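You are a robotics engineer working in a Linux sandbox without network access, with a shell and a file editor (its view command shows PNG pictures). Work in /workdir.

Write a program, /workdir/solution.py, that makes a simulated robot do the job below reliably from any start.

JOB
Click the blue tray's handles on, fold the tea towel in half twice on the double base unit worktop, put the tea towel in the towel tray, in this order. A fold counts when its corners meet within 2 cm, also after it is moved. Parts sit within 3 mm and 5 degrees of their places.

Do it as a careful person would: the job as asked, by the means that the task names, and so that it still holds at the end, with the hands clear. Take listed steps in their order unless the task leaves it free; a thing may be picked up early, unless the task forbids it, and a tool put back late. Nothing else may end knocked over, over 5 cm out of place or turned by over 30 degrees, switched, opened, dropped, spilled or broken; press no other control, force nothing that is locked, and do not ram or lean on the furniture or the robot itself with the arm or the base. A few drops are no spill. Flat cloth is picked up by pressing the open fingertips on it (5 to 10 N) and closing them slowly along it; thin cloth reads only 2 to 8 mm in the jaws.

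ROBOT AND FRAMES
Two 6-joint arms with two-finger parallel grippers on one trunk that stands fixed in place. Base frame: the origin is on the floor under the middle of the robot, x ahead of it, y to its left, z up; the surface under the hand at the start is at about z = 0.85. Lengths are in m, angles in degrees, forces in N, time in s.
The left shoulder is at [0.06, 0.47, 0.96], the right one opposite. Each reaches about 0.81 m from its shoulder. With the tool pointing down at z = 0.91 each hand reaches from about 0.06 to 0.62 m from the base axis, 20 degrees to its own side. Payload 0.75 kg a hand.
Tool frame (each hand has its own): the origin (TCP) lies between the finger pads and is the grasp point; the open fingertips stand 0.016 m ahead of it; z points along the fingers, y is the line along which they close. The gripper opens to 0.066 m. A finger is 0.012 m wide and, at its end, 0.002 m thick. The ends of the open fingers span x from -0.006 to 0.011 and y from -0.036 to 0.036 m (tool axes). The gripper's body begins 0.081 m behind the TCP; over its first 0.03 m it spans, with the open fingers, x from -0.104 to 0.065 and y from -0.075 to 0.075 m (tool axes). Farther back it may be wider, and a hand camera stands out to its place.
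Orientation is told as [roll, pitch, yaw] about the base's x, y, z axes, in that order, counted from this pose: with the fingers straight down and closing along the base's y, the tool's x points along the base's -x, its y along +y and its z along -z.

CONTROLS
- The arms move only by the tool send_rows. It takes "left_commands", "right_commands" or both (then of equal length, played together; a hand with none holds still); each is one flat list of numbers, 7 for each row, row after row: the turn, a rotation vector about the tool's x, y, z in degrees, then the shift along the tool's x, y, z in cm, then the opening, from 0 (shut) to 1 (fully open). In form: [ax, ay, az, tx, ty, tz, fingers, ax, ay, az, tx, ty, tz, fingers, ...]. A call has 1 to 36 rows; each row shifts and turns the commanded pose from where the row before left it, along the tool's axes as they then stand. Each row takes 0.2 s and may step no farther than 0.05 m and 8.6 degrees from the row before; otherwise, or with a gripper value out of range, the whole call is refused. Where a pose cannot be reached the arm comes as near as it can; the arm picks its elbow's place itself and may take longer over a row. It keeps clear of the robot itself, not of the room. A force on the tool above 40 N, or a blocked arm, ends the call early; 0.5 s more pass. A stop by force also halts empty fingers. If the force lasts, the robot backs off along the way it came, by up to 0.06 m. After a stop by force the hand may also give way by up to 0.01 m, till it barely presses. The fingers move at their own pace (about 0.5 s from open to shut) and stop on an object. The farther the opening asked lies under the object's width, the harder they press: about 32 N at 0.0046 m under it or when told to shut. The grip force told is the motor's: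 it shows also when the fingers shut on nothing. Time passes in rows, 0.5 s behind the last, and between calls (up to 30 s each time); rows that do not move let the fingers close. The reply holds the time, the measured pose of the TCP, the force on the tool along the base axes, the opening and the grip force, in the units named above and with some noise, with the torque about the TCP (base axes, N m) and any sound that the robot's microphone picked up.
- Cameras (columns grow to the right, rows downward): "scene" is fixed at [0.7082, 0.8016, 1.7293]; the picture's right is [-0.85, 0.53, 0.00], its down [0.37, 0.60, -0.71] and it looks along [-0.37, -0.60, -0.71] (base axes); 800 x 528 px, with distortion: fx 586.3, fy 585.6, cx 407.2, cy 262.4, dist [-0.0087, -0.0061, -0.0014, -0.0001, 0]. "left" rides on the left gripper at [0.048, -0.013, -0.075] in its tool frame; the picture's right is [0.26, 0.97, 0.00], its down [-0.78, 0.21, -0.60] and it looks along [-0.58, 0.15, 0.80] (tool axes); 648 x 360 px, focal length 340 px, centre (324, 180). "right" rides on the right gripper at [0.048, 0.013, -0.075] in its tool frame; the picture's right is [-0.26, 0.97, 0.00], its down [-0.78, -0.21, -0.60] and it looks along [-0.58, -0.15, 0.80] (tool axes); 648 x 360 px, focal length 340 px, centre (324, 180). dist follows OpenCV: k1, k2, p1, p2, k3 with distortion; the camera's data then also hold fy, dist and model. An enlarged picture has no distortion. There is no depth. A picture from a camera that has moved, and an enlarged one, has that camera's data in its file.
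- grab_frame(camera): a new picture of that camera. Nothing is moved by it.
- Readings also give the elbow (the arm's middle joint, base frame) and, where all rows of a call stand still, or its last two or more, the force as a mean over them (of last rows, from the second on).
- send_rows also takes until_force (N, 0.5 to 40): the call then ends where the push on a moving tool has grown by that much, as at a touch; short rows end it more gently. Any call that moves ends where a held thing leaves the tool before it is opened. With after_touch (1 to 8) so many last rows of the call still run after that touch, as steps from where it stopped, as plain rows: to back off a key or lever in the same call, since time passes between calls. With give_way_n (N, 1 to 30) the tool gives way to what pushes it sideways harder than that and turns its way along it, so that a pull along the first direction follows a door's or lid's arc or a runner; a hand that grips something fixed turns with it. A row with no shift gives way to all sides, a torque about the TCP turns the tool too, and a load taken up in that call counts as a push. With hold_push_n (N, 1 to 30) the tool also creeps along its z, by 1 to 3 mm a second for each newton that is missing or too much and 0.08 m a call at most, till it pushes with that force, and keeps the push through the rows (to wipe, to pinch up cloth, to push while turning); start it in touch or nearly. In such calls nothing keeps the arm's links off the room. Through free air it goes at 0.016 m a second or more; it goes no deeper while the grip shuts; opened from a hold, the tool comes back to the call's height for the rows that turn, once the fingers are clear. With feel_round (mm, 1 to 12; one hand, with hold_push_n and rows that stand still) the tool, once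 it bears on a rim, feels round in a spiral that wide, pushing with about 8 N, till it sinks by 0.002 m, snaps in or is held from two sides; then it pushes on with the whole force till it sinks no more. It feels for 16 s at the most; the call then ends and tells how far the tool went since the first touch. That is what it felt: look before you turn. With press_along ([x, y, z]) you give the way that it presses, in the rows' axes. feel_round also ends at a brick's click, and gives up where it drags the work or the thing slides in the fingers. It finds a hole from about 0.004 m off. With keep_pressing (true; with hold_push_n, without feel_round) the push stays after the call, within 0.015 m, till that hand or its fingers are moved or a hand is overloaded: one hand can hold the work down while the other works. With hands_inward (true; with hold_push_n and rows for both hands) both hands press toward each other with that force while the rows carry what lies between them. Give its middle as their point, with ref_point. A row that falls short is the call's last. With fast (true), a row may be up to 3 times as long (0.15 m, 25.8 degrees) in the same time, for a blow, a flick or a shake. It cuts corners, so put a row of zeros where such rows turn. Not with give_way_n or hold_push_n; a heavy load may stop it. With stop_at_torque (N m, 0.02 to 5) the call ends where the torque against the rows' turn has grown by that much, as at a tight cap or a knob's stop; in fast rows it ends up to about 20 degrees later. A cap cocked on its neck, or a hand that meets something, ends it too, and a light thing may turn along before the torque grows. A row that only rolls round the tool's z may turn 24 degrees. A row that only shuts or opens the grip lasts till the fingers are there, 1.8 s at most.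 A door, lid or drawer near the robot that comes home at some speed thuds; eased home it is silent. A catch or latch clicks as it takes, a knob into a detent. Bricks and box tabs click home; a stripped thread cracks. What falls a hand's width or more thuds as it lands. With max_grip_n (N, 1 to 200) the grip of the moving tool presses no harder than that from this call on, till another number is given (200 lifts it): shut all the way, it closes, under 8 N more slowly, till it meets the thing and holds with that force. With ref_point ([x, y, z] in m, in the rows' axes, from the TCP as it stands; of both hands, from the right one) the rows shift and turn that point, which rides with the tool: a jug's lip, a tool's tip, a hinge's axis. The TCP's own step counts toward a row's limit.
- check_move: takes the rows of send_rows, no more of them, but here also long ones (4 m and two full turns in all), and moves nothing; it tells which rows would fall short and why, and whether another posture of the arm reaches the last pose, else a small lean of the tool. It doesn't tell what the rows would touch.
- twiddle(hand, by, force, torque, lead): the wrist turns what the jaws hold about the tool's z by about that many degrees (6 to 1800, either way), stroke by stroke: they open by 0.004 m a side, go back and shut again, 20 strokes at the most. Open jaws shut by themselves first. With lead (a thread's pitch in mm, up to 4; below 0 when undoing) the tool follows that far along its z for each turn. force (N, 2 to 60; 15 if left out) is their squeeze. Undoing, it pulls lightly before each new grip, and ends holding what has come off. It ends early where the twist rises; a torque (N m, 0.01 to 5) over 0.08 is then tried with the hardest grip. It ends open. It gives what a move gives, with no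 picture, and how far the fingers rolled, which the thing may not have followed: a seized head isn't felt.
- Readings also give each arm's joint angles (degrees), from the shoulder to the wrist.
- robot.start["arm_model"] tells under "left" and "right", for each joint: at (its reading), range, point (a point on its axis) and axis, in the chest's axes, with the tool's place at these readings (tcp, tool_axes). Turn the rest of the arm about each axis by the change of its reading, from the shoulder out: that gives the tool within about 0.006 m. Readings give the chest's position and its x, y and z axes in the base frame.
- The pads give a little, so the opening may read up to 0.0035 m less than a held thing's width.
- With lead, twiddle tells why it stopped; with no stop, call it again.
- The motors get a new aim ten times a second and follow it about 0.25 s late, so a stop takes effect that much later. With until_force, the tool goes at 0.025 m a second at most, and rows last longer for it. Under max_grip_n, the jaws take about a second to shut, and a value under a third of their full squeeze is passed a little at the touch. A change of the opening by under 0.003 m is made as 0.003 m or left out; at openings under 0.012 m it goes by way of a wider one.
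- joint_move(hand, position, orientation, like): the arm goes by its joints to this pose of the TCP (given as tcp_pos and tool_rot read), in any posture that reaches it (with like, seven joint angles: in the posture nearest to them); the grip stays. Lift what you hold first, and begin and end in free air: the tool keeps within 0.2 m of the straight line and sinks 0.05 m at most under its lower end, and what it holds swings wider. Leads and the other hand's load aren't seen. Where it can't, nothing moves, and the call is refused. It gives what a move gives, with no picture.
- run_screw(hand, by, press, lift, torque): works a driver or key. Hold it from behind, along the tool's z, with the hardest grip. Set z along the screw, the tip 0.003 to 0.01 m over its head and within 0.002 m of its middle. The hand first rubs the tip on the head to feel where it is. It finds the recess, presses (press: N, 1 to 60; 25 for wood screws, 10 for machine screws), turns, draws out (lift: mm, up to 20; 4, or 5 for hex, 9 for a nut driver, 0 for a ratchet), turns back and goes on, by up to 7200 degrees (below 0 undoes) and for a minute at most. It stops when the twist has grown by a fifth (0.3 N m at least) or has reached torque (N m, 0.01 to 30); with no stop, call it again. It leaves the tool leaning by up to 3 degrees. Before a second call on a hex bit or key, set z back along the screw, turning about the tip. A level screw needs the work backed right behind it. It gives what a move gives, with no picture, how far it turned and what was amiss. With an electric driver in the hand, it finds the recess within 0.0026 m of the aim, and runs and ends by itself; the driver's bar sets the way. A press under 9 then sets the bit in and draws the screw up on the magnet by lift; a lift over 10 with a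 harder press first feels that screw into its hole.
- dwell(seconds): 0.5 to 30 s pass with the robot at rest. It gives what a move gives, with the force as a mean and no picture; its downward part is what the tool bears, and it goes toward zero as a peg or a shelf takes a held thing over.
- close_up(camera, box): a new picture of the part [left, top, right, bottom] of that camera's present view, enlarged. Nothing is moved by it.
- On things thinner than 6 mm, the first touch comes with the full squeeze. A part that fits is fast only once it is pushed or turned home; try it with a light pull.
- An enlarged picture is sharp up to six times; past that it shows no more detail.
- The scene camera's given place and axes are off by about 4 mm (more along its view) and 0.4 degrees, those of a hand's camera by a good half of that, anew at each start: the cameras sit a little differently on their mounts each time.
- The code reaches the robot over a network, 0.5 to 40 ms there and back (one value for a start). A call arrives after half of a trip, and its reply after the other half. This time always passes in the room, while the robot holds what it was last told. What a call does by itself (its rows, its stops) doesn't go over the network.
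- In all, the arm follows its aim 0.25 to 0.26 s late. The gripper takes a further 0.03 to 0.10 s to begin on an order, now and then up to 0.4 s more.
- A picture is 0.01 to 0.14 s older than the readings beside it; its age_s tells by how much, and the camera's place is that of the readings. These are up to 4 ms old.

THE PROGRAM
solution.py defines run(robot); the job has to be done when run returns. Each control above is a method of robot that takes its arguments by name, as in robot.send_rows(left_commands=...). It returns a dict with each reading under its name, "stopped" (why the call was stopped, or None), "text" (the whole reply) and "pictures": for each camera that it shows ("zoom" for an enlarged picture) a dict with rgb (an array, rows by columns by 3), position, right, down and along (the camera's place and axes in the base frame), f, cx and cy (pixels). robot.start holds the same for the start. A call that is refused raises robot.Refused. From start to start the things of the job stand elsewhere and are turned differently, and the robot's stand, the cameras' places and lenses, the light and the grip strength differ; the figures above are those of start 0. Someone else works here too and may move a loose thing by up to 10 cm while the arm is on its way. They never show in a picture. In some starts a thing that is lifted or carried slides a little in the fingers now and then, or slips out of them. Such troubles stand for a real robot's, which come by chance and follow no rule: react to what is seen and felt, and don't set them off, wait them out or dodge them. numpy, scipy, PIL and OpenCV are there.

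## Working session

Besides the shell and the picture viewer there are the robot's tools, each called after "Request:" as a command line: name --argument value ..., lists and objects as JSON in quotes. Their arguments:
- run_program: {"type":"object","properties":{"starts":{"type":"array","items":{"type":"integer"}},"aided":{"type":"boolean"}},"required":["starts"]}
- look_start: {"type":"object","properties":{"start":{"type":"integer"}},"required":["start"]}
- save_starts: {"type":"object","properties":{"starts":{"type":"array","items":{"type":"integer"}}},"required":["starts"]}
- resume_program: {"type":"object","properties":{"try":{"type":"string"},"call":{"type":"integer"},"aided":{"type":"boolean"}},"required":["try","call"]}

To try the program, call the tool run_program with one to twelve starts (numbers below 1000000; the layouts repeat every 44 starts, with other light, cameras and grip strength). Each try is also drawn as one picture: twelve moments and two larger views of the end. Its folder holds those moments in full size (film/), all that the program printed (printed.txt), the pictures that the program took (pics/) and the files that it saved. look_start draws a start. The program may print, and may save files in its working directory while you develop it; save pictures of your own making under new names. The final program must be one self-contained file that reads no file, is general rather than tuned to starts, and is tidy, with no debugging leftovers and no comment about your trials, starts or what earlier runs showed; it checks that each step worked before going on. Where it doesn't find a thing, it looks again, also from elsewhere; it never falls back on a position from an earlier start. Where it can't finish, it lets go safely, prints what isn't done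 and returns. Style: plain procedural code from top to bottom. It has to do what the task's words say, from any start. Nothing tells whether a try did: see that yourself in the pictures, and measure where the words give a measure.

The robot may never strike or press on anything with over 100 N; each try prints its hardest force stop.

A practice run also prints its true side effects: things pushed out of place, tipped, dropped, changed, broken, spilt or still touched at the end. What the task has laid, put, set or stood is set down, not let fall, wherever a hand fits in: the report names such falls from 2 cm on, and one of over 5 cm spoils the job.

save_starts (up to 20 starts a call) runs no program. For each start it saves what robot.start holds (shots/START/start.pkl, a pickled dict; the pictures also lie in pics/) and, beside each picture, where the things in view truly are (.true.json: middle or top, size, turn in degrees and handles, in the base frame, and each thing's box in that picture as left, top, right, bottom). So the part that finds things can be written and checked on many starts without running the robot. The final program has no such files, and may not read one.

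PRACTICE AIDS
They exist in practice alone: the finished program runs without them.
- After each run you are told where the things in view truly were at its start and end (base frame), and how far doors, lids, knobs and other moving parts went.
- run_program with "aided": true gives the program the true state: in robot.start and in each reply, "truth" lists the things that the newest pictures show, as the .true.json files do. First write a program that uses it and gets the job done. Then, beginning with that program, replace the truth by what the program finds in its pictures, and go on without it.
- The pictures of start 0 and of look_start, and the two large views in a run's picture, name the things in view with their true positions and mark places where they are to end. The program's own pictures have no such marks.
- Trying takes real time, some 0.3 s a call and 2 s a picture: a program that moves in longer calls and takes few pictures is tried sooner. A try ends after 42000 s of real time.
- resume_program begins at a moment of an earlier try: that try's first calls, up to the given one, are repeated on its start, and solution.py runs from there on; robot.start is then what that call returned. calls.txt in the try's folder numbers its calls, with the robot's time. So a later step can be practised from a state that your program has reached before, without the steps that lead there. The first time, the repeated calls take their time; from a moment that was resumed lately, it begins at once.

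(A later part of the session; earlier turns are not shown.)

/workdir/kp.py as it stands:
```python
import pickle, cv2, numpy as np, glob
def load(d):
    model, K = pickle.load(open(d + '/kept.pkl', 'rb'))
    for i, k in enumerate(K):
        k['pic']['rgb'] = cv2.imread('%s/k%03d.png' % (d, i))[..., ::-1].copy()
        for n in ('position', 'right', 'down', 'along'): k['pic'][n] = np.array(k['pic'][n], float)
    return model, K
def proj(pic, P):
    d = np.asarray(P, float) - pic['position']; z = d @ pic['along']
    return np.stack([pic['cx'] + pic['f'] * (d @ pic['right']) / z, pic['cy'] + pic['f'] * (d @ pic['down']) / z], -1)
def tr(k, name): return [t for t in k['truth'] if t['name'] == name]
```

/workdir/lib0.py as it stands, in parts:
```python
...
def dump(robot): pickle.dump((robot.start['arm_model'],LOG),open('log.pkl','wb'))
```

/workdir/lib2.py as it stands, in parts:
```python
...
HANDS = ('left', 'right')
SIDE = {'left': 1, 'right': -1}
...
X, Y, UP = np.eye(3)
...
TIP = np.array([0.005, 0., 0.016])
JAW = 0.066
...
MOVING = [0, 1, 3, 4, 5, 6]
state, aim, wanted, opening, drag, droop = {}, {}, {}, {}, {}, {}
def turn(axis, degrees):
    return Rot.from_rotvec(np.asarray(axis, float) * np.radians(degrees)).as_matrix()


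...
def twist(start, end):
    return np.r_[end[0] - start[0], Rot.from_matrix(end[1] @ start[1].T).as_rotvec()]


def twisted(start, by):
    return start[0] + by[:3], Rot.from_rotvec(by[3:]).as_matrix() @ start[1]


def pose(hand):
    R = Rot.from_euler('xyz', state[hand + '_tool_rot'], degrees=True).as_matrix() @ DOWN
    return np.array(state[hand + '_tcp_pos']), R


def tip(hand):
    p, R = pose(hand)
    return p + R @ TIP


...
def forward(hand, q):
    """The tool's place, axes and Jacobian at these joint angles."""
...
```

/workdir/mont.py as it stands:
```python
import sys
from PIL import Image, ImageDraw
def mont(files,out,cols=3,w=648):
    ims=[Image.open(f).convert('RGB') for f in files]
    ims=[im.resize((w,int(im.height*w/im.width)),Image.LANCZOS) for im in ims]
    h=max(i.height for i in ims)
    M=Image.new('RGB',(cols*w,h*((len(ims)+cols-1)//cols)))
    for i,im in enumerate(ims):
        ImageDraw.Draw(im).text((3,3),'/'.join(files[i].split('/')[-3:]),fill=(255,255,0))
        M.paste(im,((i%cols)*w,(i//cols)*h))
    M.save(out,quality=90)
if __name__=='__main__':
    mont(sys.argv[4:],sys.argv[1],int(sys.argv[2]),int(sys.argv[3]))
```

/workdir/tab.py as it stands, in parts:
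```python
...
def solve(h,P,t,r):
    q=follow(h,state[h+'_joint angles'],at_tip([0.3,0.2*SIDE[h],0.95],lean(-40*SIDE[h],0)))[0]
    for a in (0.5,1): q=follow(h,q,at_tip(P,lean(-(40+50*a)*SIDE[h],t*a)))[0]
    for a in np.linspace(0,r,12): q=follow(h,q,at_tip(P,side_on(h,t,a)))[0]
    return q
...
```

```bash
cd /workdir; cat > see2.py <<'EOF'


# The towel's cut, about its middle: x from the near to the far edge, y from the right to the left edge.
CORNERS = np.array([[-0.150, 0.190], [-0.150, -0.1735], [0.150, -0.190], [0.150, 0.1735]])
BOWS = CubicSpline(np.linspace(0, 1, 11), np.transpose([
    [0, 0, 11, 21, 18, 14, 14, 13, 3, -4, 0], [0, 8, 11, 12, 19, 22, 14, 3, 1, 4, 0],
    [0, -7, -12, -12, -10, -10, -14, -18, -16, -9, 0], [0, 1, 3, -1, -8, -14, -12, -6, -1, 0, 0]]) / 1000)
STRIPES = [(u - 0.0152, u + 0.0152, 0, 1) for u in (0.087, 0.147, 0.856, 0.916)] + [(0, 1, v - 0.0075, v + 0.0075) for v in (0.093, 0.911)]
GRAIN, SPAN = 0.0005, 0.3


def cloth(u, v):
    """The towel's point at u (0 left to 1 right) and v (0 near to 1 far)."""
    u, v = np.broadcast_arrays(u, v)
    plain = np.stack([(1 - u) * (1 - v), u * (1 - v), u * v, (1 - u) * v], -1) @ CORNERS
    return plain + np.stack([(1 - v) * BOWS(u)[..., 0] + v * BOWS(u)[..., 1], (1 - u) * BOWS(v)[..., 2] + u * BOWS(v)[..., 3]], -1)


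def border(u0, u1, v0, v1):
    u, v = np.linspace(u0, u1, 40), np.linspace(v0, v1, 40)
    return np.vstack([cloth(u, v0), cloth(u1, v), cloth(u[::-1], v1), cloth(u0, v[::-1])])


def stripe_map():
    """For each spot of the towel its distance from the blue stripes, below 0 within them."""
    size = int(2 * SPAN / GRAIN)
    blue = np.zeros((size, size), np.uint8)
    for stripe in STRIPES:
        cv2.fillPoly(blue, [np.int32(np.round((border(*stripe)[:, ::-1] + SPAN) / GRAIN * 16))], 1, shift=4)
    signed = cv2.distanceTransform(1 - blue, cv2.DIST_L2, 5) - cv2.distanceTransform(blue, cv2.DIST_L2, 5)
    return cv2.GaussianBlur(signed, (0, 0), 1) * GRAIN


PATTERN = stripe_map()


def off_stripes(spots, order=1):
    return map_coordinates(PATTERN, np.moveaxis((spots + SPAN) / GRAIN, -1, 0), order=order, mode='nearest')


def eye(picture):
    return np.array(picture['position']), Rot.from_matrix(np.transpose([picture['right'], picture['down'], picture['along']])).as_matrix()


def within(frame, inner):
    return frame[0] + frame[1] @ inner[0], frame[1] @ inner[1]


def relative(frame, outer):
    return frame[1].T @ (outer[0] - frame[0]), frame[1].T @ outer[1]


def project(picture, points, camera=None):
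    p, R = camera or eye(picture)
    d = (np.asarray(points) - p) @ R
    return d[..., :2] / np.maximum(d[..., 2:], 1e-3) * picture['f'] + [picture['cx'] - 0.5, picture['cy'] - 0.5]


def rays(picture, pixels):
    return np.c_[(pixels + 0.5 - [picture['cx'], picture['cy']]) / picture['f'], np.ones(len(pixels))]


def on_layer(camera, directions, layer):
    """Where the camera's rays meet a layer of the towel, in the towel's own axes."""
    p, R = relative(layer, camera)
    d = directions @ R.T
    return p[:2] + d[:, :2] * (p[2] / np.maximum(-d[:, 2], 0.02))[:, None]


def colours(picture):
    """How blue each pixel is beside the picture's white, and how light."""
    rgb = cv2.GaussianBlur(picture['rgb'].astype(np.float32), (0, 0), 0.8)
    blue, light = (rgb[..., 2] - rgb[..., 0]) / (rgb[..., 2] + rgb[..., 0] + 30), rgb.max(2)
    pale = (light > 60) & (np.abs(blue) < 0.15)
    return blue - (np.median(blue[pale]) if pale.any() else 0), light


def stripe_marks(picture):
    """Pixels within blue, pixels that are pale, and pixels on a border of blue to pale."""
    blue, light = colours(picture)
    is_blue = np.uint8((blue > 0.13) & (light > 30))
    pale = np.uint8((blue < 0.07) & (light > 48))
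    ring = np.ones((3, 3), np.uint8)
    rim = (is_blue > cv2.erode(is_blue, ring)) & (cv2.dilate(pale, ring, iterations=3) > 0) & (cv2.dilate(np.uint8(light < 40), ring, iterations=2) == 0)
    rows, columns = np.nonzero(rim)
    slope = np.stack(np.gradient(blue)[::-1], -1)[rows, columns]
    steep = np.maximum(np.linalg.norm(slope, axis=1), 0.02)
    edge = np.c_[columns, rows] - slope / steep[:, None] * np.clip((blue[rows, columns] - 0.16) / steep, -1, 1)[:, None]
    return np.argwhere(is_blue)[:, ::-1], np.argwhere(pale[::2, ::2])[:, ::-1] * 2, edge


def match_stripes(picture, holder, mount, layer, focus, radius, spread):
    """The pose of the camera's holder at which the stripes around the focus fit this layer, and their share that fits."""
    def spots(directions, change):
        return on_layer(within(twisted(holder, change * spread), mount), directions, layer)

    def pick(pixels, change, margin, count):
        directions = rays(picture, pixels)
        directions = directions[np.linalg.norm(spots(directions, change) - focus, axis=1) < radius + margin]
        return directions[::len(directions) // count + 1]

    blue, pale, edge = stripe_marks(picture)
    still, wide = np.zeros(6), 2.5 * spread[0]
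    blue, pale = pick(blue, still, wide / 2, 400), pick(pale, still, wide / 2, 700)
    if len(blue) < 30 or len(pale) < 30:
        return holder, 0.
    grid = np.linspace(-2.5, 2.5, 2 * int(wide / 0.004) + 3)
    shifts = np.stack(np.meshgrid(grid, grid), -1).reshape(-1, 2)
    moved = (shifts * spread[:2] @ layer[1][:2, :2])[:, None]
    guesses = []
    for rise in (-1.4, -0.7, 0, 0.7, 1.4) if spread[2] > 0.004 else (0,):
        for spin in (-2, -1, 0, 1, 2) if spread[5] > 0.06 else (-1, 0, 1):
            change = np.array([0, 0, rise, 0, 0, spin])
            cost = np.clip(off_stripes(spots(blue, change) + moved, 0) / 0.006, 0, 1).mean(1)
            cost += 3 * np.clip(-off_stripes(spots(pale, change) + moved, 0) / 0.003, 0, 1).mean(1)
            cost += 0.01 * ((shifts ** 2).sum(1) + change @ change)
            guesses.append((cost.min(), np.r_[shifts[cost.argmin()], change[2:]]))
    best = (-np.inf, holder, 0.)
    for _, change in sorted(guesses, key=lambda guess: guess[0])[:3]:
        for tolerance in (4, 2, 1):
            marks = pick(edge, change, 0, 700)
            if len(marks) < 40:
                break
            blur = 0.0008 + 2 * np.linalg.norm(spots(marks + [0, 1 / picture['f'], 0], change) - spots(marks, change), axis=1)
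            def misfit(change):
                miss = off_stripes(spots(marks, change)) / blur / tolerance
                return np.r_[np.sign(miss) * np.sqrt(np.log1p(miss ** 2) * 100 / len(marks)), change]
            change = least_squares(misfit, change, diff_step=None, x_scale=1., max_nfev=25).x
        else:
            share = np.mean(np.abs(off_stripes(spots(marks, change))) < 1.5 * blur)
            merit = share - 0.01 * change @ change - 3 * np.mean(off_stripes(spots(pale, change)) < -0.002)
            best = max(best, (merit, twisted(holder, change * spread), share), key=lambda fit: fit[0])
    return best[1:]
EOF
cat > head.py <<'EOF'
import cv2
from scipy.interpolate import CubicSpline
from scipy.ndimage import map_coordinates
from scipy.optimize import least_squares
EOF
cat > cal3.py <<'EOF'
import kp, glob, pickle, time, sys
exec(open('head.py').read()+open('lib2.py').read()+open('see2.py').read())
np.set_printoptions(precision=1,suppress=True,linewidth=200)
def true_layer(c):
    c=np.array(c)[:,:2]; m=c.mean(0); H=CORNERS.T@(c-m); a=np.arctan2(H[0,1]-H[1,0],H[0,0]+H[1,1])
    return np.r_[m,0.8525],turn(UP,np.degrees(a))
def draw(pic,camera,layer,name):
    im=pic['rgb'][...,::-1].copy()
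    for st in STRIPES+[(0,1,0,1)]:
        b=border(*st); P=layer[0]+np.c_[b,0*b[:,0]]@layer[1].T
        P=P[(P-camera[0])@camera[1][:,2]>0.02]
        for u in project(pic,P,camera):
            if np.abs(u).max()<3000: cv2.circle(im,(int(round(u[0])),int(round(u[1]))),1,(0,0,255),-1)
    cv2.imwrite(name,im)
if __name__=='__main__':
  OUT={}
  for d in sorted(glob.glob('runs/018_start*')):
    model,K=kp.load(d); layer=true_layer(kp.tr(K[0],'tea towel')[0]['own_corners'])
    holder=(layer[0],np.eye(3))
    h2,share=match_stripes(K[0]['pic'],holder,relative(holder,eye(K[0]['pic'])),layer,np.zeros(2),0.3,np.array([0.01,0.01,1e-4,1e-4,1e-4,0.02]))
    print(d,'scene',twist(holder,h2)*np.r_[[1000]*3,[57.3]*3],round(share,2))
    OUT[d]=model,[]
    for i,k in enumerate(K):
        h=k['cam']
        if h=='zoom' or k['tag'].startswith('tray'): continue
        state.update(k['state']); p,R=pose(h); holder=(tip(h),R); mount=relative(holder,eye(k['pic'])); t=time.time()
        focus=relative(layer,holder)[0][:2]
        h2,share=match_stripes(k['pic'],holder,mount,layer,focus,0.16,np.array([0.012,0.012,0.008,0.05,0.05,0.05]))
        h2,share=match_stripes(k['pic'],h2,mount,layer,focus,0.45,np.array([0.006,0.006,0.004,0.05,0.05,0.05]))
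        e=twist(holder,h2)
        if '179' in d or '132' in d: print('  ',i,h,'%-9s'%k['tag'],e*np.r_[[1000]*3,[57.3]*3],round(share,2),'%.1fs'%(time.time()-t))
        OUT[d][1].append((h,k['tag'],state[h+'_joint angles'],holder,h2,share))
        if '179' in d: draw(k['pic'],within(h2,mount),layer,'v/d%d.png'%i)
  pickle.dump(OUT,open('cal3.pkl','wb'))
EOF
time python3 cal3.py
```

```text
runs/018_start0 scene [-2.6 -1.3 -0.  -0.  -0.  -0.1] 0.99
runs/018_start132 scene [-1.6 11.2 -0.  -0.   0.  -0. ] 0.93
   6 left down      [ 2.8  0.1  1.4  0.6 -0.4 -1.6] 1.0 0.4s
   7 left side      [ 0.9 -1.   3.2  0.9 -0.6 -1.5] 0.99 0.5s
   8 left scoop     [ 0.7 -4.9  3.   1.  -0.6 -1.6] 0.97 0.5s
   9 left scooplow  [ 0.6 -5.   3.5  0.8 -0.8 -1.9] 0.99 0.4s
   10 left scoop20   [ 4.3 -2.5  1.3  0.5 -1.1 -1.2] 0.98 0.4s
   11 left top       [ 0.4 -1.9  3.1  1.3 -0.4 -0.9] 0.92 0.4s
   12 left land      [ 3.3 -2.6 -1.3  0.4 -0.4 -2.1] 0.86 0.4s
   13 left landlow   [ 2.  -2.8  1.9  1.4  0.2 -1.1] 0.77 0.4s
   14 left land2     [ 0.9 -2.9 -3.1  0.4 -0.2 -1.4] 0.56 0.3s
   15 left scoop2    [-2.2 -3.7  1.8 -0.1 -0.4 -1.1] 0.92 0.4s
   16 left scoop     [-1.7 -4.3  2.8  0.6 -1.4 -1.5] 0.96 0.4s
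   17 left slide     [ 0.9 -1.5  3.9  1.2 -1.3 -1.8] 1.0 0.4s
   18 left yaw0      [ 3.5  0.2  3.4  0.6 -0.1 -1.2] 1.0 0.4s
   19 left high      [ 2.  -0.1 -0.3  0.6 -1.5 -0. ] 0.97 0.4s
   20 right down      [ -3.5 -10.6   2.1   0.5   2.   -1.9] 0.96 0.4s
   21 right side      [ -0.4 -11.   -0.5   0.    2.6  -1.3] 1.0 0.4s
   22 right scoop     [  8.3 -17.1   0.8  -0.3   1.3  -3.8] 1.0 0.4s
   23 right scooplow  [ 10.2 -17.3   0.6   0.6   1.4  -2.2] 0.96 0.4s
   24 right scoop20   [  3.9 -13.7  -3.1  -0.1   2.9  -1.8] 1.0 0.4s
   25 right top       [-4.  -9.   0.3 -0.2  1.7 -2. ] 0.9 0.4s
   26 right land      [-3.  -9.8 -5.8  1.4  0.7 -1.7] 0.36 0.4s
   27 right landlow   [ -0.8 -10.6  -0.2  -0.4   3.   -2.6] 0.79 0.4s
   28 right land2     [-4.5 -2.6 -2.8  1.5 -1.9  0.4] 0.42 0.3s
   29 right scoop2    [ 11.4 -14.1   0.9  -0.4   0.9  -4.5] 1.0 0.4s
   30 right scoop     [  9.7 -16.6   0.6  -0.1   1.5  -3. ] 1.0 0.4s
   31 right slide     [-3.3 -9.9 -0.9 -0.9  1.7 -1.9] 0.98 0.4s
   32 right yaw0      [-5.6 -6.6  2.6  0.1  1.9 -1.5] 0.83 0.4s
   33 right high      [ -0.3 -11.4  -6.2  -0.3   2.5  -1.1] 1.0 0.3s
runs/018_start179 scene [ -2.6 -10.5   0.   -0.    0.    0. ] 0.97
   6 left down      [-3.9  1.9  0.5  0.   2.2  0.1] 1.0 0.4s
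   7 left side      [-3.8  1.4  0.   0.8  1.4 -0. ] 0.98 0.4s
   8 left scoop     [ 6.4 10.7 -1.3  1.9  2.9  2.4] 0.95 0.4s
   9 left scooplow  [ 8.9 11.8 -2.   1.2  1.3  2.5] 1.0 0.4s
   10 left scoop20   [ 1.4  7.7 -1.5  1.1  2.7  1. ] 0.97 0.4s
   11 left top       [-4.9 -2.9 -4.9  0.4  1.6  0.4] 0.84 0.4s
   12 left land      [-7.4  0.7  2.8 -0.2  0.2  0.2] 0.82 0.4s
   13 left landlow   [-3.7  1.6 -1.1 -1.4  0.7  0.2] 0.98 0.4s
   14 left land2     [ 0.5 -1.4  1.8 -0.3  1.2 -0.2] 0.83 0.4s
   15 left scoop2    [12.8  7.7  4.   0.2  0.4  4.2] 0.9 0.4s
   16 left scoop     [ 8.  10.8 -1.   1.7  1.9  2.3] 0.93 0.4s
   17 left slide     [1.2 1.2 0.3 0.7 1.7 0.2] 1.0 0.4s
   18 left yaw0      [-0.3  1.9  1.1 -1.4  2.4 -0.2] 1.0 0.4s
   19 left high      [-5.9 -1.3 -1.8  0.3  2.1 -0.1] 0.99 0.4s
   20 right down      [ 1.6 -0.1  0.8 -0.1 -0.5  1.3] 0.95 0.4s
   21 right side      [ 2.2  1.   1.9  0.1 -0.4  2. ] 1.0 0.4s
   22 right scoop     [-3.1  2.8  3.9 -1.   0.3  1.1] 0.98 0.4s
   23 right scooplow  [-1.8  4.9 -1.2  0.1 -0.7  1.9] 0.99 0.4s
   24 right scoop20   [ 2.   3.1 -0.  -0.1 -1.3  2.1] 1.0 0.4s
   25 right top       [ 4.1 -0.1  1.7 -0.3 -1.   1.5] 0.8 0.4s
   26 right land      [-0.3  0.4  0.5 -0.4  0.9 -0.4] 0.22 0.3s
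   27 right landlow   [ 3.3  5.8 -4.8 -0.5  0.7  0.2] 0.47 0.3s
   28 right land2     [ 2.2 -1.7  2.1 -0.1 -0.7  1.1] 0.22 0.3s
   29 right scoop2    [-3.1  1.8  1.2 -0.   0.2  0.8] 1.0 0.3s
   30 right scoop     [-2.1  4.1  3.5 -0.6 -0.1  0.9] 1.0 0.4s
   31 right slide     [ 2.7  2.5  2.1  0.  -0.5  1.5] 0.91 0.4s
   32 right yaw0      [ 4.3  0.3  0.7  0.5 -0.4  1.4] 0.83 0.4s
   33 right high      [ 0.1 -4.  -1.5  0.5 -1.3  1.4] 0.98 0.3s
runs/018_start241 scene [10.1 16.  -0.   0.   0.  -0.2] 0.99
runs/018_start4 scene [-2.4 -1.  -0.   0.  -0.  -0.2] 0.94
runs/018_start58 scene [-7.5 11.9 -0.  -0.   0.  -0.3] 0.91
real	1m9.681s
user	1m9.335s
sys	0m0.179s
```

```bash
cd /workdir; cat > cal4.py <<'EOF'
import pickle
exec(open('head.py').read()+open('lib2.py').read())
np.set_printoptions(precision=1,suppress=True,linewidth=200)
OUT=pickle.load(open('cal3.pkl','rb'))
for mode in ('joints','joints+tool','joints+tool+base'):
  print(mode); ALL=[]
  for d,(model,L) in OUT.items():
    state['arm_model']=model; state['chest position']=[0,0,0.9599]
    for hand in HANDS:
        D=[l for l in L if l[0]==hand and l[5]>0.85]
        A=[];b=[]
        for h,tag,q,holder,h2,share in D:
            P,R,J=forward(h,q); r=R@TIP; J=J.copy(); J[:3]+=np.cross(J[3:].T,r).T
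            cols=[J*np.radians(3)]
            if 'tool' in mode: cols.append(np.kron(np.eye(2),R)*np.r_[[0.004]*3,[0.02]*3])
            if 'base' in mode: cols.append(np.eye(6)[:,:3]*0.015)
            W=1/np.r_[[0.0015]*3,[np.radians(0.6)]*3]
            A.append(np.hstack(cols)*W[:,None]); b.append(twist(holder,h2)*W)
        A=np.vstack(A);b=np.concatenate(b);n=A.shape[1]
        x=np.linalg.solve(A.T@A+np.eye(n),A.T@b); res=((b-A@x).reshape(-1,6)/W)*np.r_[[1000]*3,[57.3]*3]
        ALL.append(res)
        if mode!='joints': print(' ',d[9:],hand[0],len(D),'dq',x[:6]*3,'tool',x[6:9]*4,x[9:12]*1.15,'base',x[12:]*15,'res',np.sqrt((res**2).mean(0)))
  print('  rms',np.sqrt((np.vstack(ALL)**2).mean(0)))
EOF
python3 cal4.py; python3 mont.py v/m.jpg 3 560 v/d9.png v/d12.png v/d14.png v/d26.png v/d27.png v/d28.png
```

```text
joints
  rms [2.2 2.1 1.8 0.6 0.7 0.6]
joints+tool
  start0 l 10 dq [ 0.5 -0.  -0.1 -1.2  0.2 -0.6] tool [ 0.8  1.1 -1.3] [ 0.2 -0.1  0.1] base [] res [1.3 0.9 1.4 0.5 0.4 0.3]
  start0 r 10 dq [-0.8  0.1 -0.3  1.3  1.7  0.6] tool [-0.4 -0.9  1.9] [-0.   0.2  0.1] base [] res [1.8 0.9 1.1 0.3 0.5 0.5]
  start132 l 12 dq [ 0.4  0.2 -0.3 -0.9  0.  -0.6] tool [-1.1  0.4 -1.6] [-0.1 -0.1  0.1] base [] res [1.4 0.5 1.5 0.4 0.4 0.5]
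  start132 r 10 dq [-0.9 -0.5  0.5  1.4  1.6  0.7] tool [ 3.8 -1.7  0.1] [-0.3 -0.1  0.1] base [] res [1.1 1.3 1.4 0.5 0.4 0.7]
  start179 l 11 dq [-1.1 -0.5 -0.4  2.2  1.5 -1.5] tool [-0.1 -0.4  5. ] [0.2 0.8 0.2] base [] res [1.6 2.1 1.5 0.5 0.9 0.5]
  start179 r 9 dq [ 0.3  0.5 -0.3 -0.5 -0.3 -0.8] tool [-0.3 -2.2 -3.1] [-0.3 -0.3 -0.1] base [] res [0.9 1.7 1.6 0.4 0.5 0.5]
  start241 l 12 dq [-0.1  0.1 -0.2  0.1  0.7  1. ] tool [-0.6  2.4  0.5] [-0.3  0.3 -0.2] base [] res [0.8 1.5 1.  0.3 0.4 0.3]
  start241 r 12 dq [-0.3  0.4 -0.2  2.4 -0.7 -0.7] tool [-0.9 -0.9 -2.9] [ 0.1 -0.  -0.1] base [] res [1.1 1.  1.7 0.5 0.6 0.3]
  start4 l 12 dq [ 1.4  0.5  0.2 -1.9 -2.3  1.7] tool [ 0.8 -1.9 -5.6] [ 0.4  0.4 -0.2] base [] res [1.8 2.8 1.7 0.8 0.4 0.6]
  start4 r 11 dq [-0.9 -1.3  1.3  4.1 -0.5  0.5] tool [0.9 0.3 0.1] [ 0.3 -0.3  0.1] base [] res [2.3 2.1 1.9 0.7 0.8 0.7]
  start58 l 12 dq [ 1.1  0.8 -0.3 -0.9 -1.7 -0.7] tool [-1.1 -2.5 -6.3] [-0.2 -0.1  0.1] base [] res [1.8 2.2 2.2 0.6 0.9 0.5]
  start58 r 8 dq [ 0.6  0.1  0.5  1.6 -1.5  5. ] tool [-3.7 -5.5 -5.9] [ 0.6 -0.3  0.8] base [] res [1.7 2.7 1.7 0.8 0.8 0.9]
  rms [1.5 1.8 1.6 0.5 0.6 0.5]
joints+tool+base
  start0 l 10 dq [ 0.6 -0.2  0.6 -1.3 -0.2 -0.3] tool [ 0.9  0.9 -0.1] [ 0.2 -0.1  0. ] base [ 2.3 -1.   3.8] res [1.2 0.6 1.3 0.5 0.4 0.2]
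  start0 r 10 dq [-0.6  0.5 -0.3  1.3  1.6  0.9] tool [-0.3 -0.2  2.6] [0.2 0.1 0.1] base [ 2.6 -1.8  4.5] res [1.7 0.7 1.  0.3 0.5 0.5]
  start132 l 12 dq [ 0.7  0.4 -0.4 -0.9 -0.  -0.3] tool [-1.1 -0.3 -1.2] [-0.2 -0.   0. ] base [2.  2.7 1.6] res [1.4 0.5 1.3 0.4 0.4 0.5]
  start132 r 10 dq [-1.  -0.1  0.4  1.5  1.5  0.6] tool [ 4.  -1.3  1. ] [-0.2 -0.3  0.1] base [-0.9 -0.2  4.4] res [1.1 1.2 1.3 0.5 0.4 0.7]
  start179 l 11 dq [-0.5  0.3 -0.3  2.5  0.9 -1. ] tool [-0.2 -1.5  8.9] [-0.3  0.8  0.2] base [ 3.1  4.7 10. ] res [1.2 1.4 1.1 0.5 0.8 0.6]
  start179 r 9 dq [ 0.5  0.7 -1.2 -0.5 -0.1 -0.7] tool [-1.2 -1.2 -3.6] [-0.5  0.1 -0.1] base [-0.2 -4.5 -4.3] res [0.9 1.2 1.7 0.4 0.5 0.4]
  start241 l 12 dq [0.1 0.2 0.4 0.  0.3 1.4] tool [-0.2  1.5  2.1] [-0.5  0.1 -0.2] base [ 2.9 -0.7  6.2] res [0.6 0.7 1.  0.3 0.3 0.2]
  start241 r 12 dq [-0.9  1.  -0.5  2.7 -1.1 -1.2] tool [-1.4 -0.6  0.8] [ 0.2 -0.1 -0.2] base [-5.5 -1.7  6.1] res [1.  0.9 1.3 0.3 0.5 0.3]
  start4 l 12 dq [ 0.1  0.3  0.1 -1.7 -2.5  0.6] tool [ 0.2  0.3 -4.6] [ 0.5  0.4 -0.1] base [-9.5 -4.7 -1.9] res [1.7 2.  1.6 0.5 0.5 0.4]
  start4 r 11 dq [-2.2 -0.6  1.6  4.3 -1.  -0.4] tool [2.1 0.4 3.7] [ 0.4 -1.1 -0.1] base [-9.5  6.  12.3] res [1.3 1.7 1.6 0.6 0.7 0.8]
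  start58 l 12 dq [ 0.7  0.8 -0.5 -0.8 -1.7 -1.1] tool [-1.2 -1.8 -5.9] [-0.2 -0.   0.2] base [-3.2 -0.7 -0.8] res [1.6 2.2 2.  0.6 1.  0.5]
  start58 r 8 dq [-1.5  0.9 -1.   1.6 -1.5  3.4] tool [-2.  -4.8 -5.2] [-0.2 -0.5  0.5] base [-20.1   4.8  -0.9] res [1.1 2.3 2.  0.2 0.5 0.8]
  rms [1.3 1.4 1.5 0.4 0.6 0.5]
```

View /workdir/v/m.jpg

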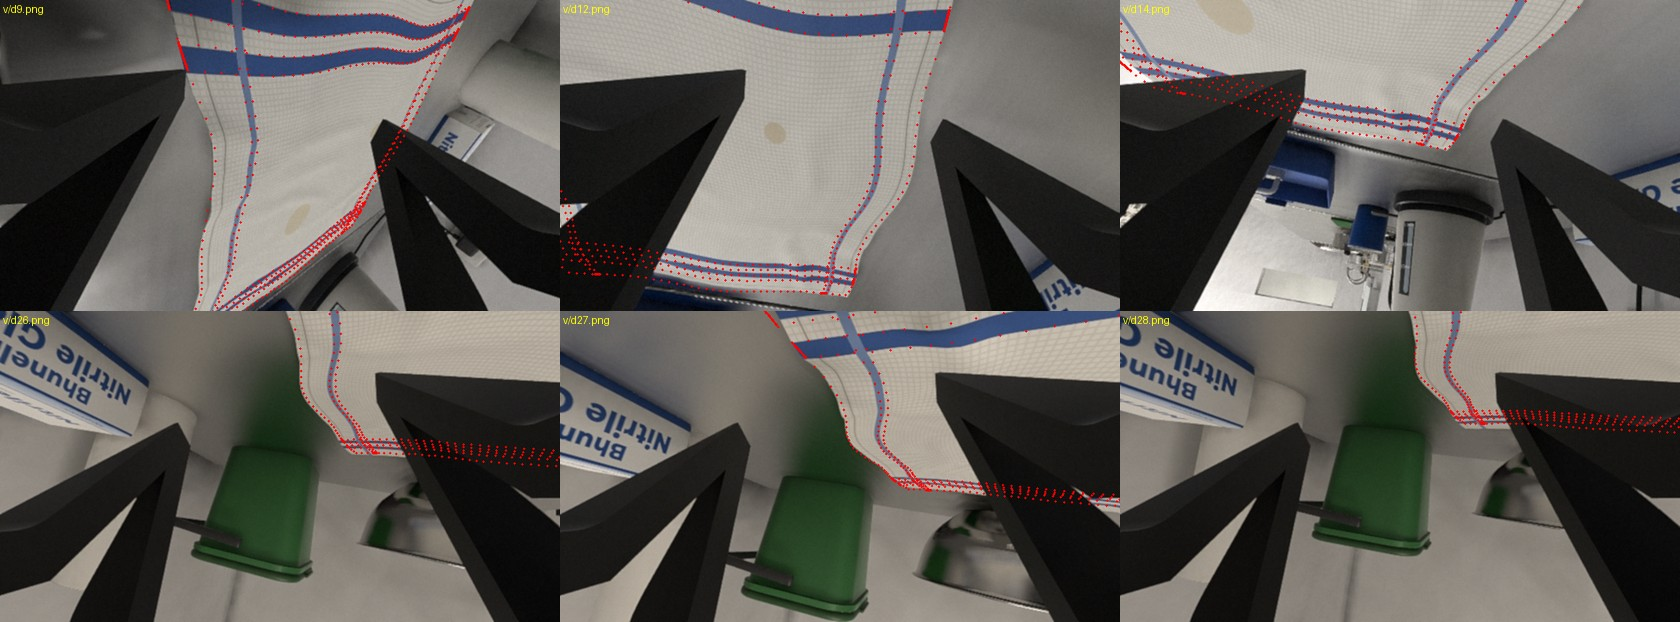

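```bash
cd /workdir; cat > fing.py <<'EOF'
import kp, glob, pickle
exec(open('head.py').read()+open('lib2.py').read()+open('see2.py').read())
np.set_printoptions(precision=1,suppress=True,linewidth=200)
tiles=[]
for d in sorted(glob.glob('runs/018_start*')):
    model,K=kp.load(d); row=[]
    for h in HANDS:
        ks=[k for k in K if k['cam']==h]
        state.update(ks[0]['state']); mount=relative(pose(h),eye(ks[0]['pic'])); print(d,h,mount[0]*1000,[k['state'][h+'_grip_width'] for k in ks[:5]])
        light=np.max([k['pic']['rgb'].max(2) for k in ks],0)
        for y in (-0.033,0.033):
            u=project(ks[0]['pic'],[[0.011,y,0.016],[-0.002,y,0.016]],mount)
            x0,y0=int(u[0,0])-35,int(u[0,1])-25
            t=cv2.resize(light[y0:y0+70,x0:x0+70],None,fx=4,fy=4,interpolation=cv2.INTER_NEAREST); t=cv2.cvtColor(t,cv2.COLOR_GRAY2BGR)
            for p in u: cv2.circle(t,(int((p[0]-x0+.5)*4),int((p[1]-y0+.5)*4)),3,(0,0,255),-1)
            row.append(t)
    tiles.append(np.hstack(row))
cv2.imwrite('v/m.jpg',np.hstack([np.vstack(tiles[:3]),np.vstack(tiles[3:])])[::1,::1],[1,80])
im=cv2.imread('v/m.jpg'); cv2.imwrite('v/m.jpg',cv2.resize(im,None,fx=0.7,fy=0.7))
EOF
python3 fing.py | head -4
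```

```text
runs/018_start0 left [ 47.8 -12.  -75.3] [0.0661, 0.0661, 0.0661, 0.0661, 0.0661]
runs/018_start0 right [ 47.6  13.4 -74.5] [0.0661, 0.0661, 0.0661, 0.0661, 0.0661]
runs/018_start132 left [ 48.2 -13.  -75.5] [0.066, 0.066, 0.066, 0.066, 0.066]
runs/018_start132 right [ 48.3  12.6 -74.6] [0.066, 0.066, 0.066, 0.066, 0.066]
```

View /workdir/v/m.jpg

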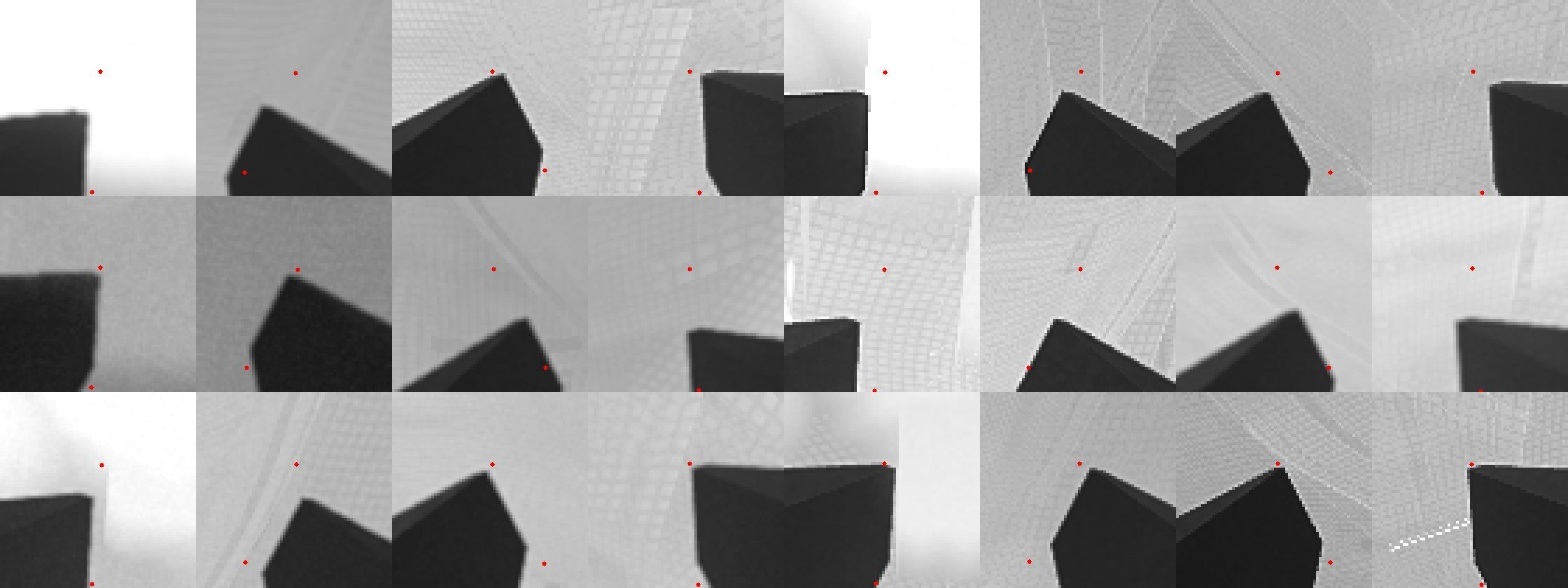

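```bash
cd /workdir; cat >> see2.py <<'EOF'


def finger_mount(hand, pictures, mount):
    """The hand camera's pose on the tool, corrected by where it sees the open fingertips."""
    light = cv2.GaussianBlur(np.max([picture['rgb'].max(2) for picture in pictures], 0), (0, 0), 0.7)
    ends, seen = [], []
    for y, pointing in ((-SIDE[hand] * JAW / 2, [SIDE[hand], -1]), (SIDE[hand] * JAW / 2, [-0.2 * SIDE[hand], -1])):
        ends.append([FINGER_EDGE, y, TIP[2]])
        left, top = np.int32(project(pictures[0], ends[-1], mount)) - 45
        window = light[top:top + 90, left:left + 90]
        dark = np.argwhere(window < np.mean(np.percentile(window, [5, 60])))[:, ::-1]
        seen.append(dark[np.argsort(dark @ pointing)[-2:]].mean(0) + [left, top])
    def misfit(shift):
        return np.r_[(project(pictures[0], ends, (mount[0] + shift / 1000, mount[1])) - seen).ravel(), shift / 4]
    fit = least_squares(misfit, np.zeros(3))
    return (mount[0] + fit.x / 1000, mount[1]) if fit.cost < 25 else mount
FINGER_EDGE = 0.008
EOF
cat > cal5.py <<'EOF'
import kp, glob, pickle
exec(open('head.py').read()+open('lib2.py').read()+open('see2.py').read())
np.set_printoptions(precision=1,suppress=True,linewidth=200)
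OUT=pickle.load(open('cal3.pkl','rb')); M={}
for d in sorted(glob.glob('runs/018_start*')):
    model,K=kp.load(d)
    for h in HANDS:
        ks=[k for k in K if k['cam']==h]
        state.update(ks[0]['state']); mount=relative(pose(h),eye(ks[0]['pic']))
        m=finger_mount(h,[k['pic'] for k in ks[:6]],mount); m2=finger_mount(h,[k['pic'] for k in ks[6:12]],mount); M[d,h]=m[0]-mount[0]
        print(d,h,M[d,h]*1000,(m2[0]-mount[0])*1000)
print('mean',np.mean([v*[1,SIDE[k[1]],1] for k,v in M.items()],0)*1000)
W=1/np.r_[[0.0015]*3,[np.radians(0.6)]*3]
def feats(h,q,mode):
    P,R,J0=forward(h,q); r=R@TIP; J=J0.copy(); J[:3]+=np.cross(J[3:].T,r).T
    cols=[J*np.radians([1,0.8,0.8,2,1.5,2]),np.eye(6)[:,:3]*[0.004,0.004,0.002],np.kron(np.eye(2),R)*np.r_[[0.001]*3,[0.005]*3]]
    Jm=J0[:3]+np.cross(J0[3:].T,-0.13*R[:,2]).T; tau=Jm.T@[0,0,-1.]
    if 'sag' in mode: cols.append(J*tau*np.radians([0,1.5,1.5,8,8,0]))
    if 'play' in mode: cols.append(J*np.tanh(tau/0.01)*np.radians([0,0,0,.5,.5,0]))
    if 'gain' in mode: cols.append(J*(np.array(q)[MOVING]-[40*1,10,110,0,50,0])/60*np.radians([.5,.5,.5,.5,.5,.5]))
    if 'link' in mode: cols.append(np.r_[np.cross(J[3:].T,J[:3].T).T,np.zeros((3,6))]*0.005)
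    return np.hstack(cols)
for mode in ('plain','sag','play','gain','link','sag play','sag play gain link'):
  ALL=[];XS=[]
  for d,(model,L) in OUT.items():
    state['arm_model']=model; state['chest position']=[0,0,0.9599]
    for hand in HANDS:
        D=[l for l in L if l[0]==hand and l[5]>0.85]
        A=[feats(h,q,mode)*W[:,None] for h,tag,q,holder,h2,share in D]
        b=[twist(holder,(h2[0]-h2[1]@M[d,hand],h2[1]))*W for h,tag,q,holder,h2,share in D]
        for i in range(len(D)):
            Ai=np.vstack(A[:i]+A[i+1:]);bi=np.concatenate(b[:i]+b[i+1:])
            x=np.linalg.solve(Ai.T@Ai+np.eye(Ai.shape[1]),Ai.T@bi); ALL.append((b[i]-A[i]@x)/W*np.r_[[1000]*3,[57.3]*3])
        XS.append(x)
  print(mode,'LOO rms',np.sqrt((np.array(ALL)**2).mean(0)),'\n   mean',np.mean(XS,0),'\n   sd  ',np.std(XS,0))
EOF
python3 cal5.py
```

```text
runs/018_start0 left [1.8 1.3 0.1] [1.7 1.3 0.1]
runs/018_start0 right [-2.4 -1.   0.7] [-2.5 -1.1  0.9]
runs/018_start132 left [-1.8  0.5 -0.1] [-1.9  0.5 -0.1]
runs/018_start132 right [ 4.2  0.  -1.2] [ 4.2  0.  -1.2]
runs/018_start179 left [-1.3 -0.4  4.5] [-1.5 -0.2  4.9]
runs/018_start179 right [-3.1  0.1  2.3] [-3.1  0.1  2.3]
runs/018_start241 left [-0.8  1.3  1.5] [-0.5  1.2  0.8]
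runs/018_start241 right [-3.3 -0.4  5.2] [-3.3 -0.4  5.2]
runs/018_start4 left [1.5 1.4 3.6] [1.5 1.4 3.6]
runs/018_start4 right [ 3.   1.1 -1.5] [ 3.   1.1 -1.5]
runs/018_start58 left [-3.  -1.1  1. ] [-3.  -1.1  1. ]
runs/018_start58 right [-2.1  0.1 -0.6] [-2.1  0.1 -0.6]
mean [-0.6  0.2  1.3]
plain LOO rms [1.9 1.9 2.  0.5 0.7 0.6] 
   mean [-0.2 -0.1  0.1  0.3 -0.2  0.1 -0.4 -0.1  0.9  0.1 -0.3 -0.7 -0.1  0.5  0. ] 
   sd   [0.6 0.4 0.4 0.8 0.9 0.8 1.1 0.4 0.5 0.5 0.4 1.3 0.5 0.8 0.1]
sag LOO rms [1.9 1.9 2.  0.5 0.7 0.6] 
   mean [-0.2 -0.3  0.2  0.3 -0.2  0.1 -0.4 -0.1  0.9  0.1 -0.2 -0.7 -0.1  0.4  0.   0.   0.1 -0.   0.2 -0.3  0. ] 
   sd   [0.6 0.6 0.3 0.8 0.9 0.9 1.1 0.3 0.5 0.4 0.4 1.3 0.4 0.7 0.1 0.  0.4 0.2 0.4 0.4 0. ]
play LOO rms [1.9 2.  2.  0.6 0.7 0.6] 
   mean [-0.2 -0.1  0.1  0.3 -0.2  0.2 -0.4 -0.1  0.9  0.1 -0.2 -0.7 -0.1  0.4  0.   0.   0.   0.   0.2 -0.2  0. ] 
   sd   [0.6 0.4 0.3 0.8 0.9 0.9 1.1 0.4 0.5 0.4 0.4 1.3 0.4 0.7 0.1 0.  0.  0.  0.3 0.3 0. ]
gain LOO rms [1.8 1.9 2.1 0.5 0.6 0.6] 
   mean [-0.2 -0.2  0.2  0.3 -0.1  0.1 -0.4 -0.1  0.9  0.1 -0.3 -0.5 -0.1  0.3  0.  -0.   0.4  0.1 -0.4 -0.1 -0. ] 
   sd   [0.6 0.4 0.3 0.8 0.8 0.9 0.9 0.3 0.5 0.5 0.3 1.  0.4 0.7 0.1 1.1 0.6 0.3 0.5 0.5 0.5]
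link LOO rms [1.8 1.8 1.9 0.5 0.7 0.6] 
   mean [-0.2 -0.   0.1  0.3 -0.2  0.1 -0.3 -0.   0.6  0.1 -0.2 -0.4 -0.1  0.4  0.  -0.  -0.1  0.6  0.1  0.4 -0. ] 
   sd   [0.7 0.3 0.3 0.8 0.9 0.8 1.1 0.5 0.3 0.4 0.3 0.7 0.5 0.6 0.1 0.3 0.6 0.6 0.9 0.8 0. ]
sag play LOO rms [2.  2.  2.  0.6 0.7 0.6] 
   mean [-0.2 -0.3  0.2  0.3 -0.2  0.1 -0.4 -0.1  0.9  0.1 -0.2 -0.7 -0.1  0.4  0.   0.   0.1  0.   0.1 -0.1  0.   0.   0.   0.   0.1 -0.2  0. ] 
   sd   [0.6 0.6 0.3 0.8 0.9 0.9 1.1 0.3 0.5 0.4 0.4 1.3 0.4 0.7 0.1 0.  0.4 0.2 0.2 0.1 0.  0.  0.  0.  0.3 0.3 0. ]
sag play gain link LOO rms [1.8 1.9 2.1 0.5 0.6 0.6] 
   mean [-0.2 -0.1  0.1  0.3 -0.1  0.1 -0.3 -0.1  0.6  0.1 -0.2 -0.3 -0.1  0.3  0.   0.   0.  -0.  -0.  -0.1  0.   0.   0.   0.  -0.  -0.2  0.   0.1  0.1  0.1 -0.4 -0.1  0.   0.   0.   0.5  0.1  0.4 -0. ] 
   sd   [0.6 0.3 0.2 0.8 0.8 0.9 0.9 0.4 0.3 0.4 0.3 0.7 0.4 0.6 0.1 0.  0.2 0.2 0.2 0.1 0.  0.  0.  0.  0.2 0.3 0.  0.9 0.4 0.2 0.5 0.4 0.5 0.3 0.5 0.5 0.7 0.7 0. ]
```

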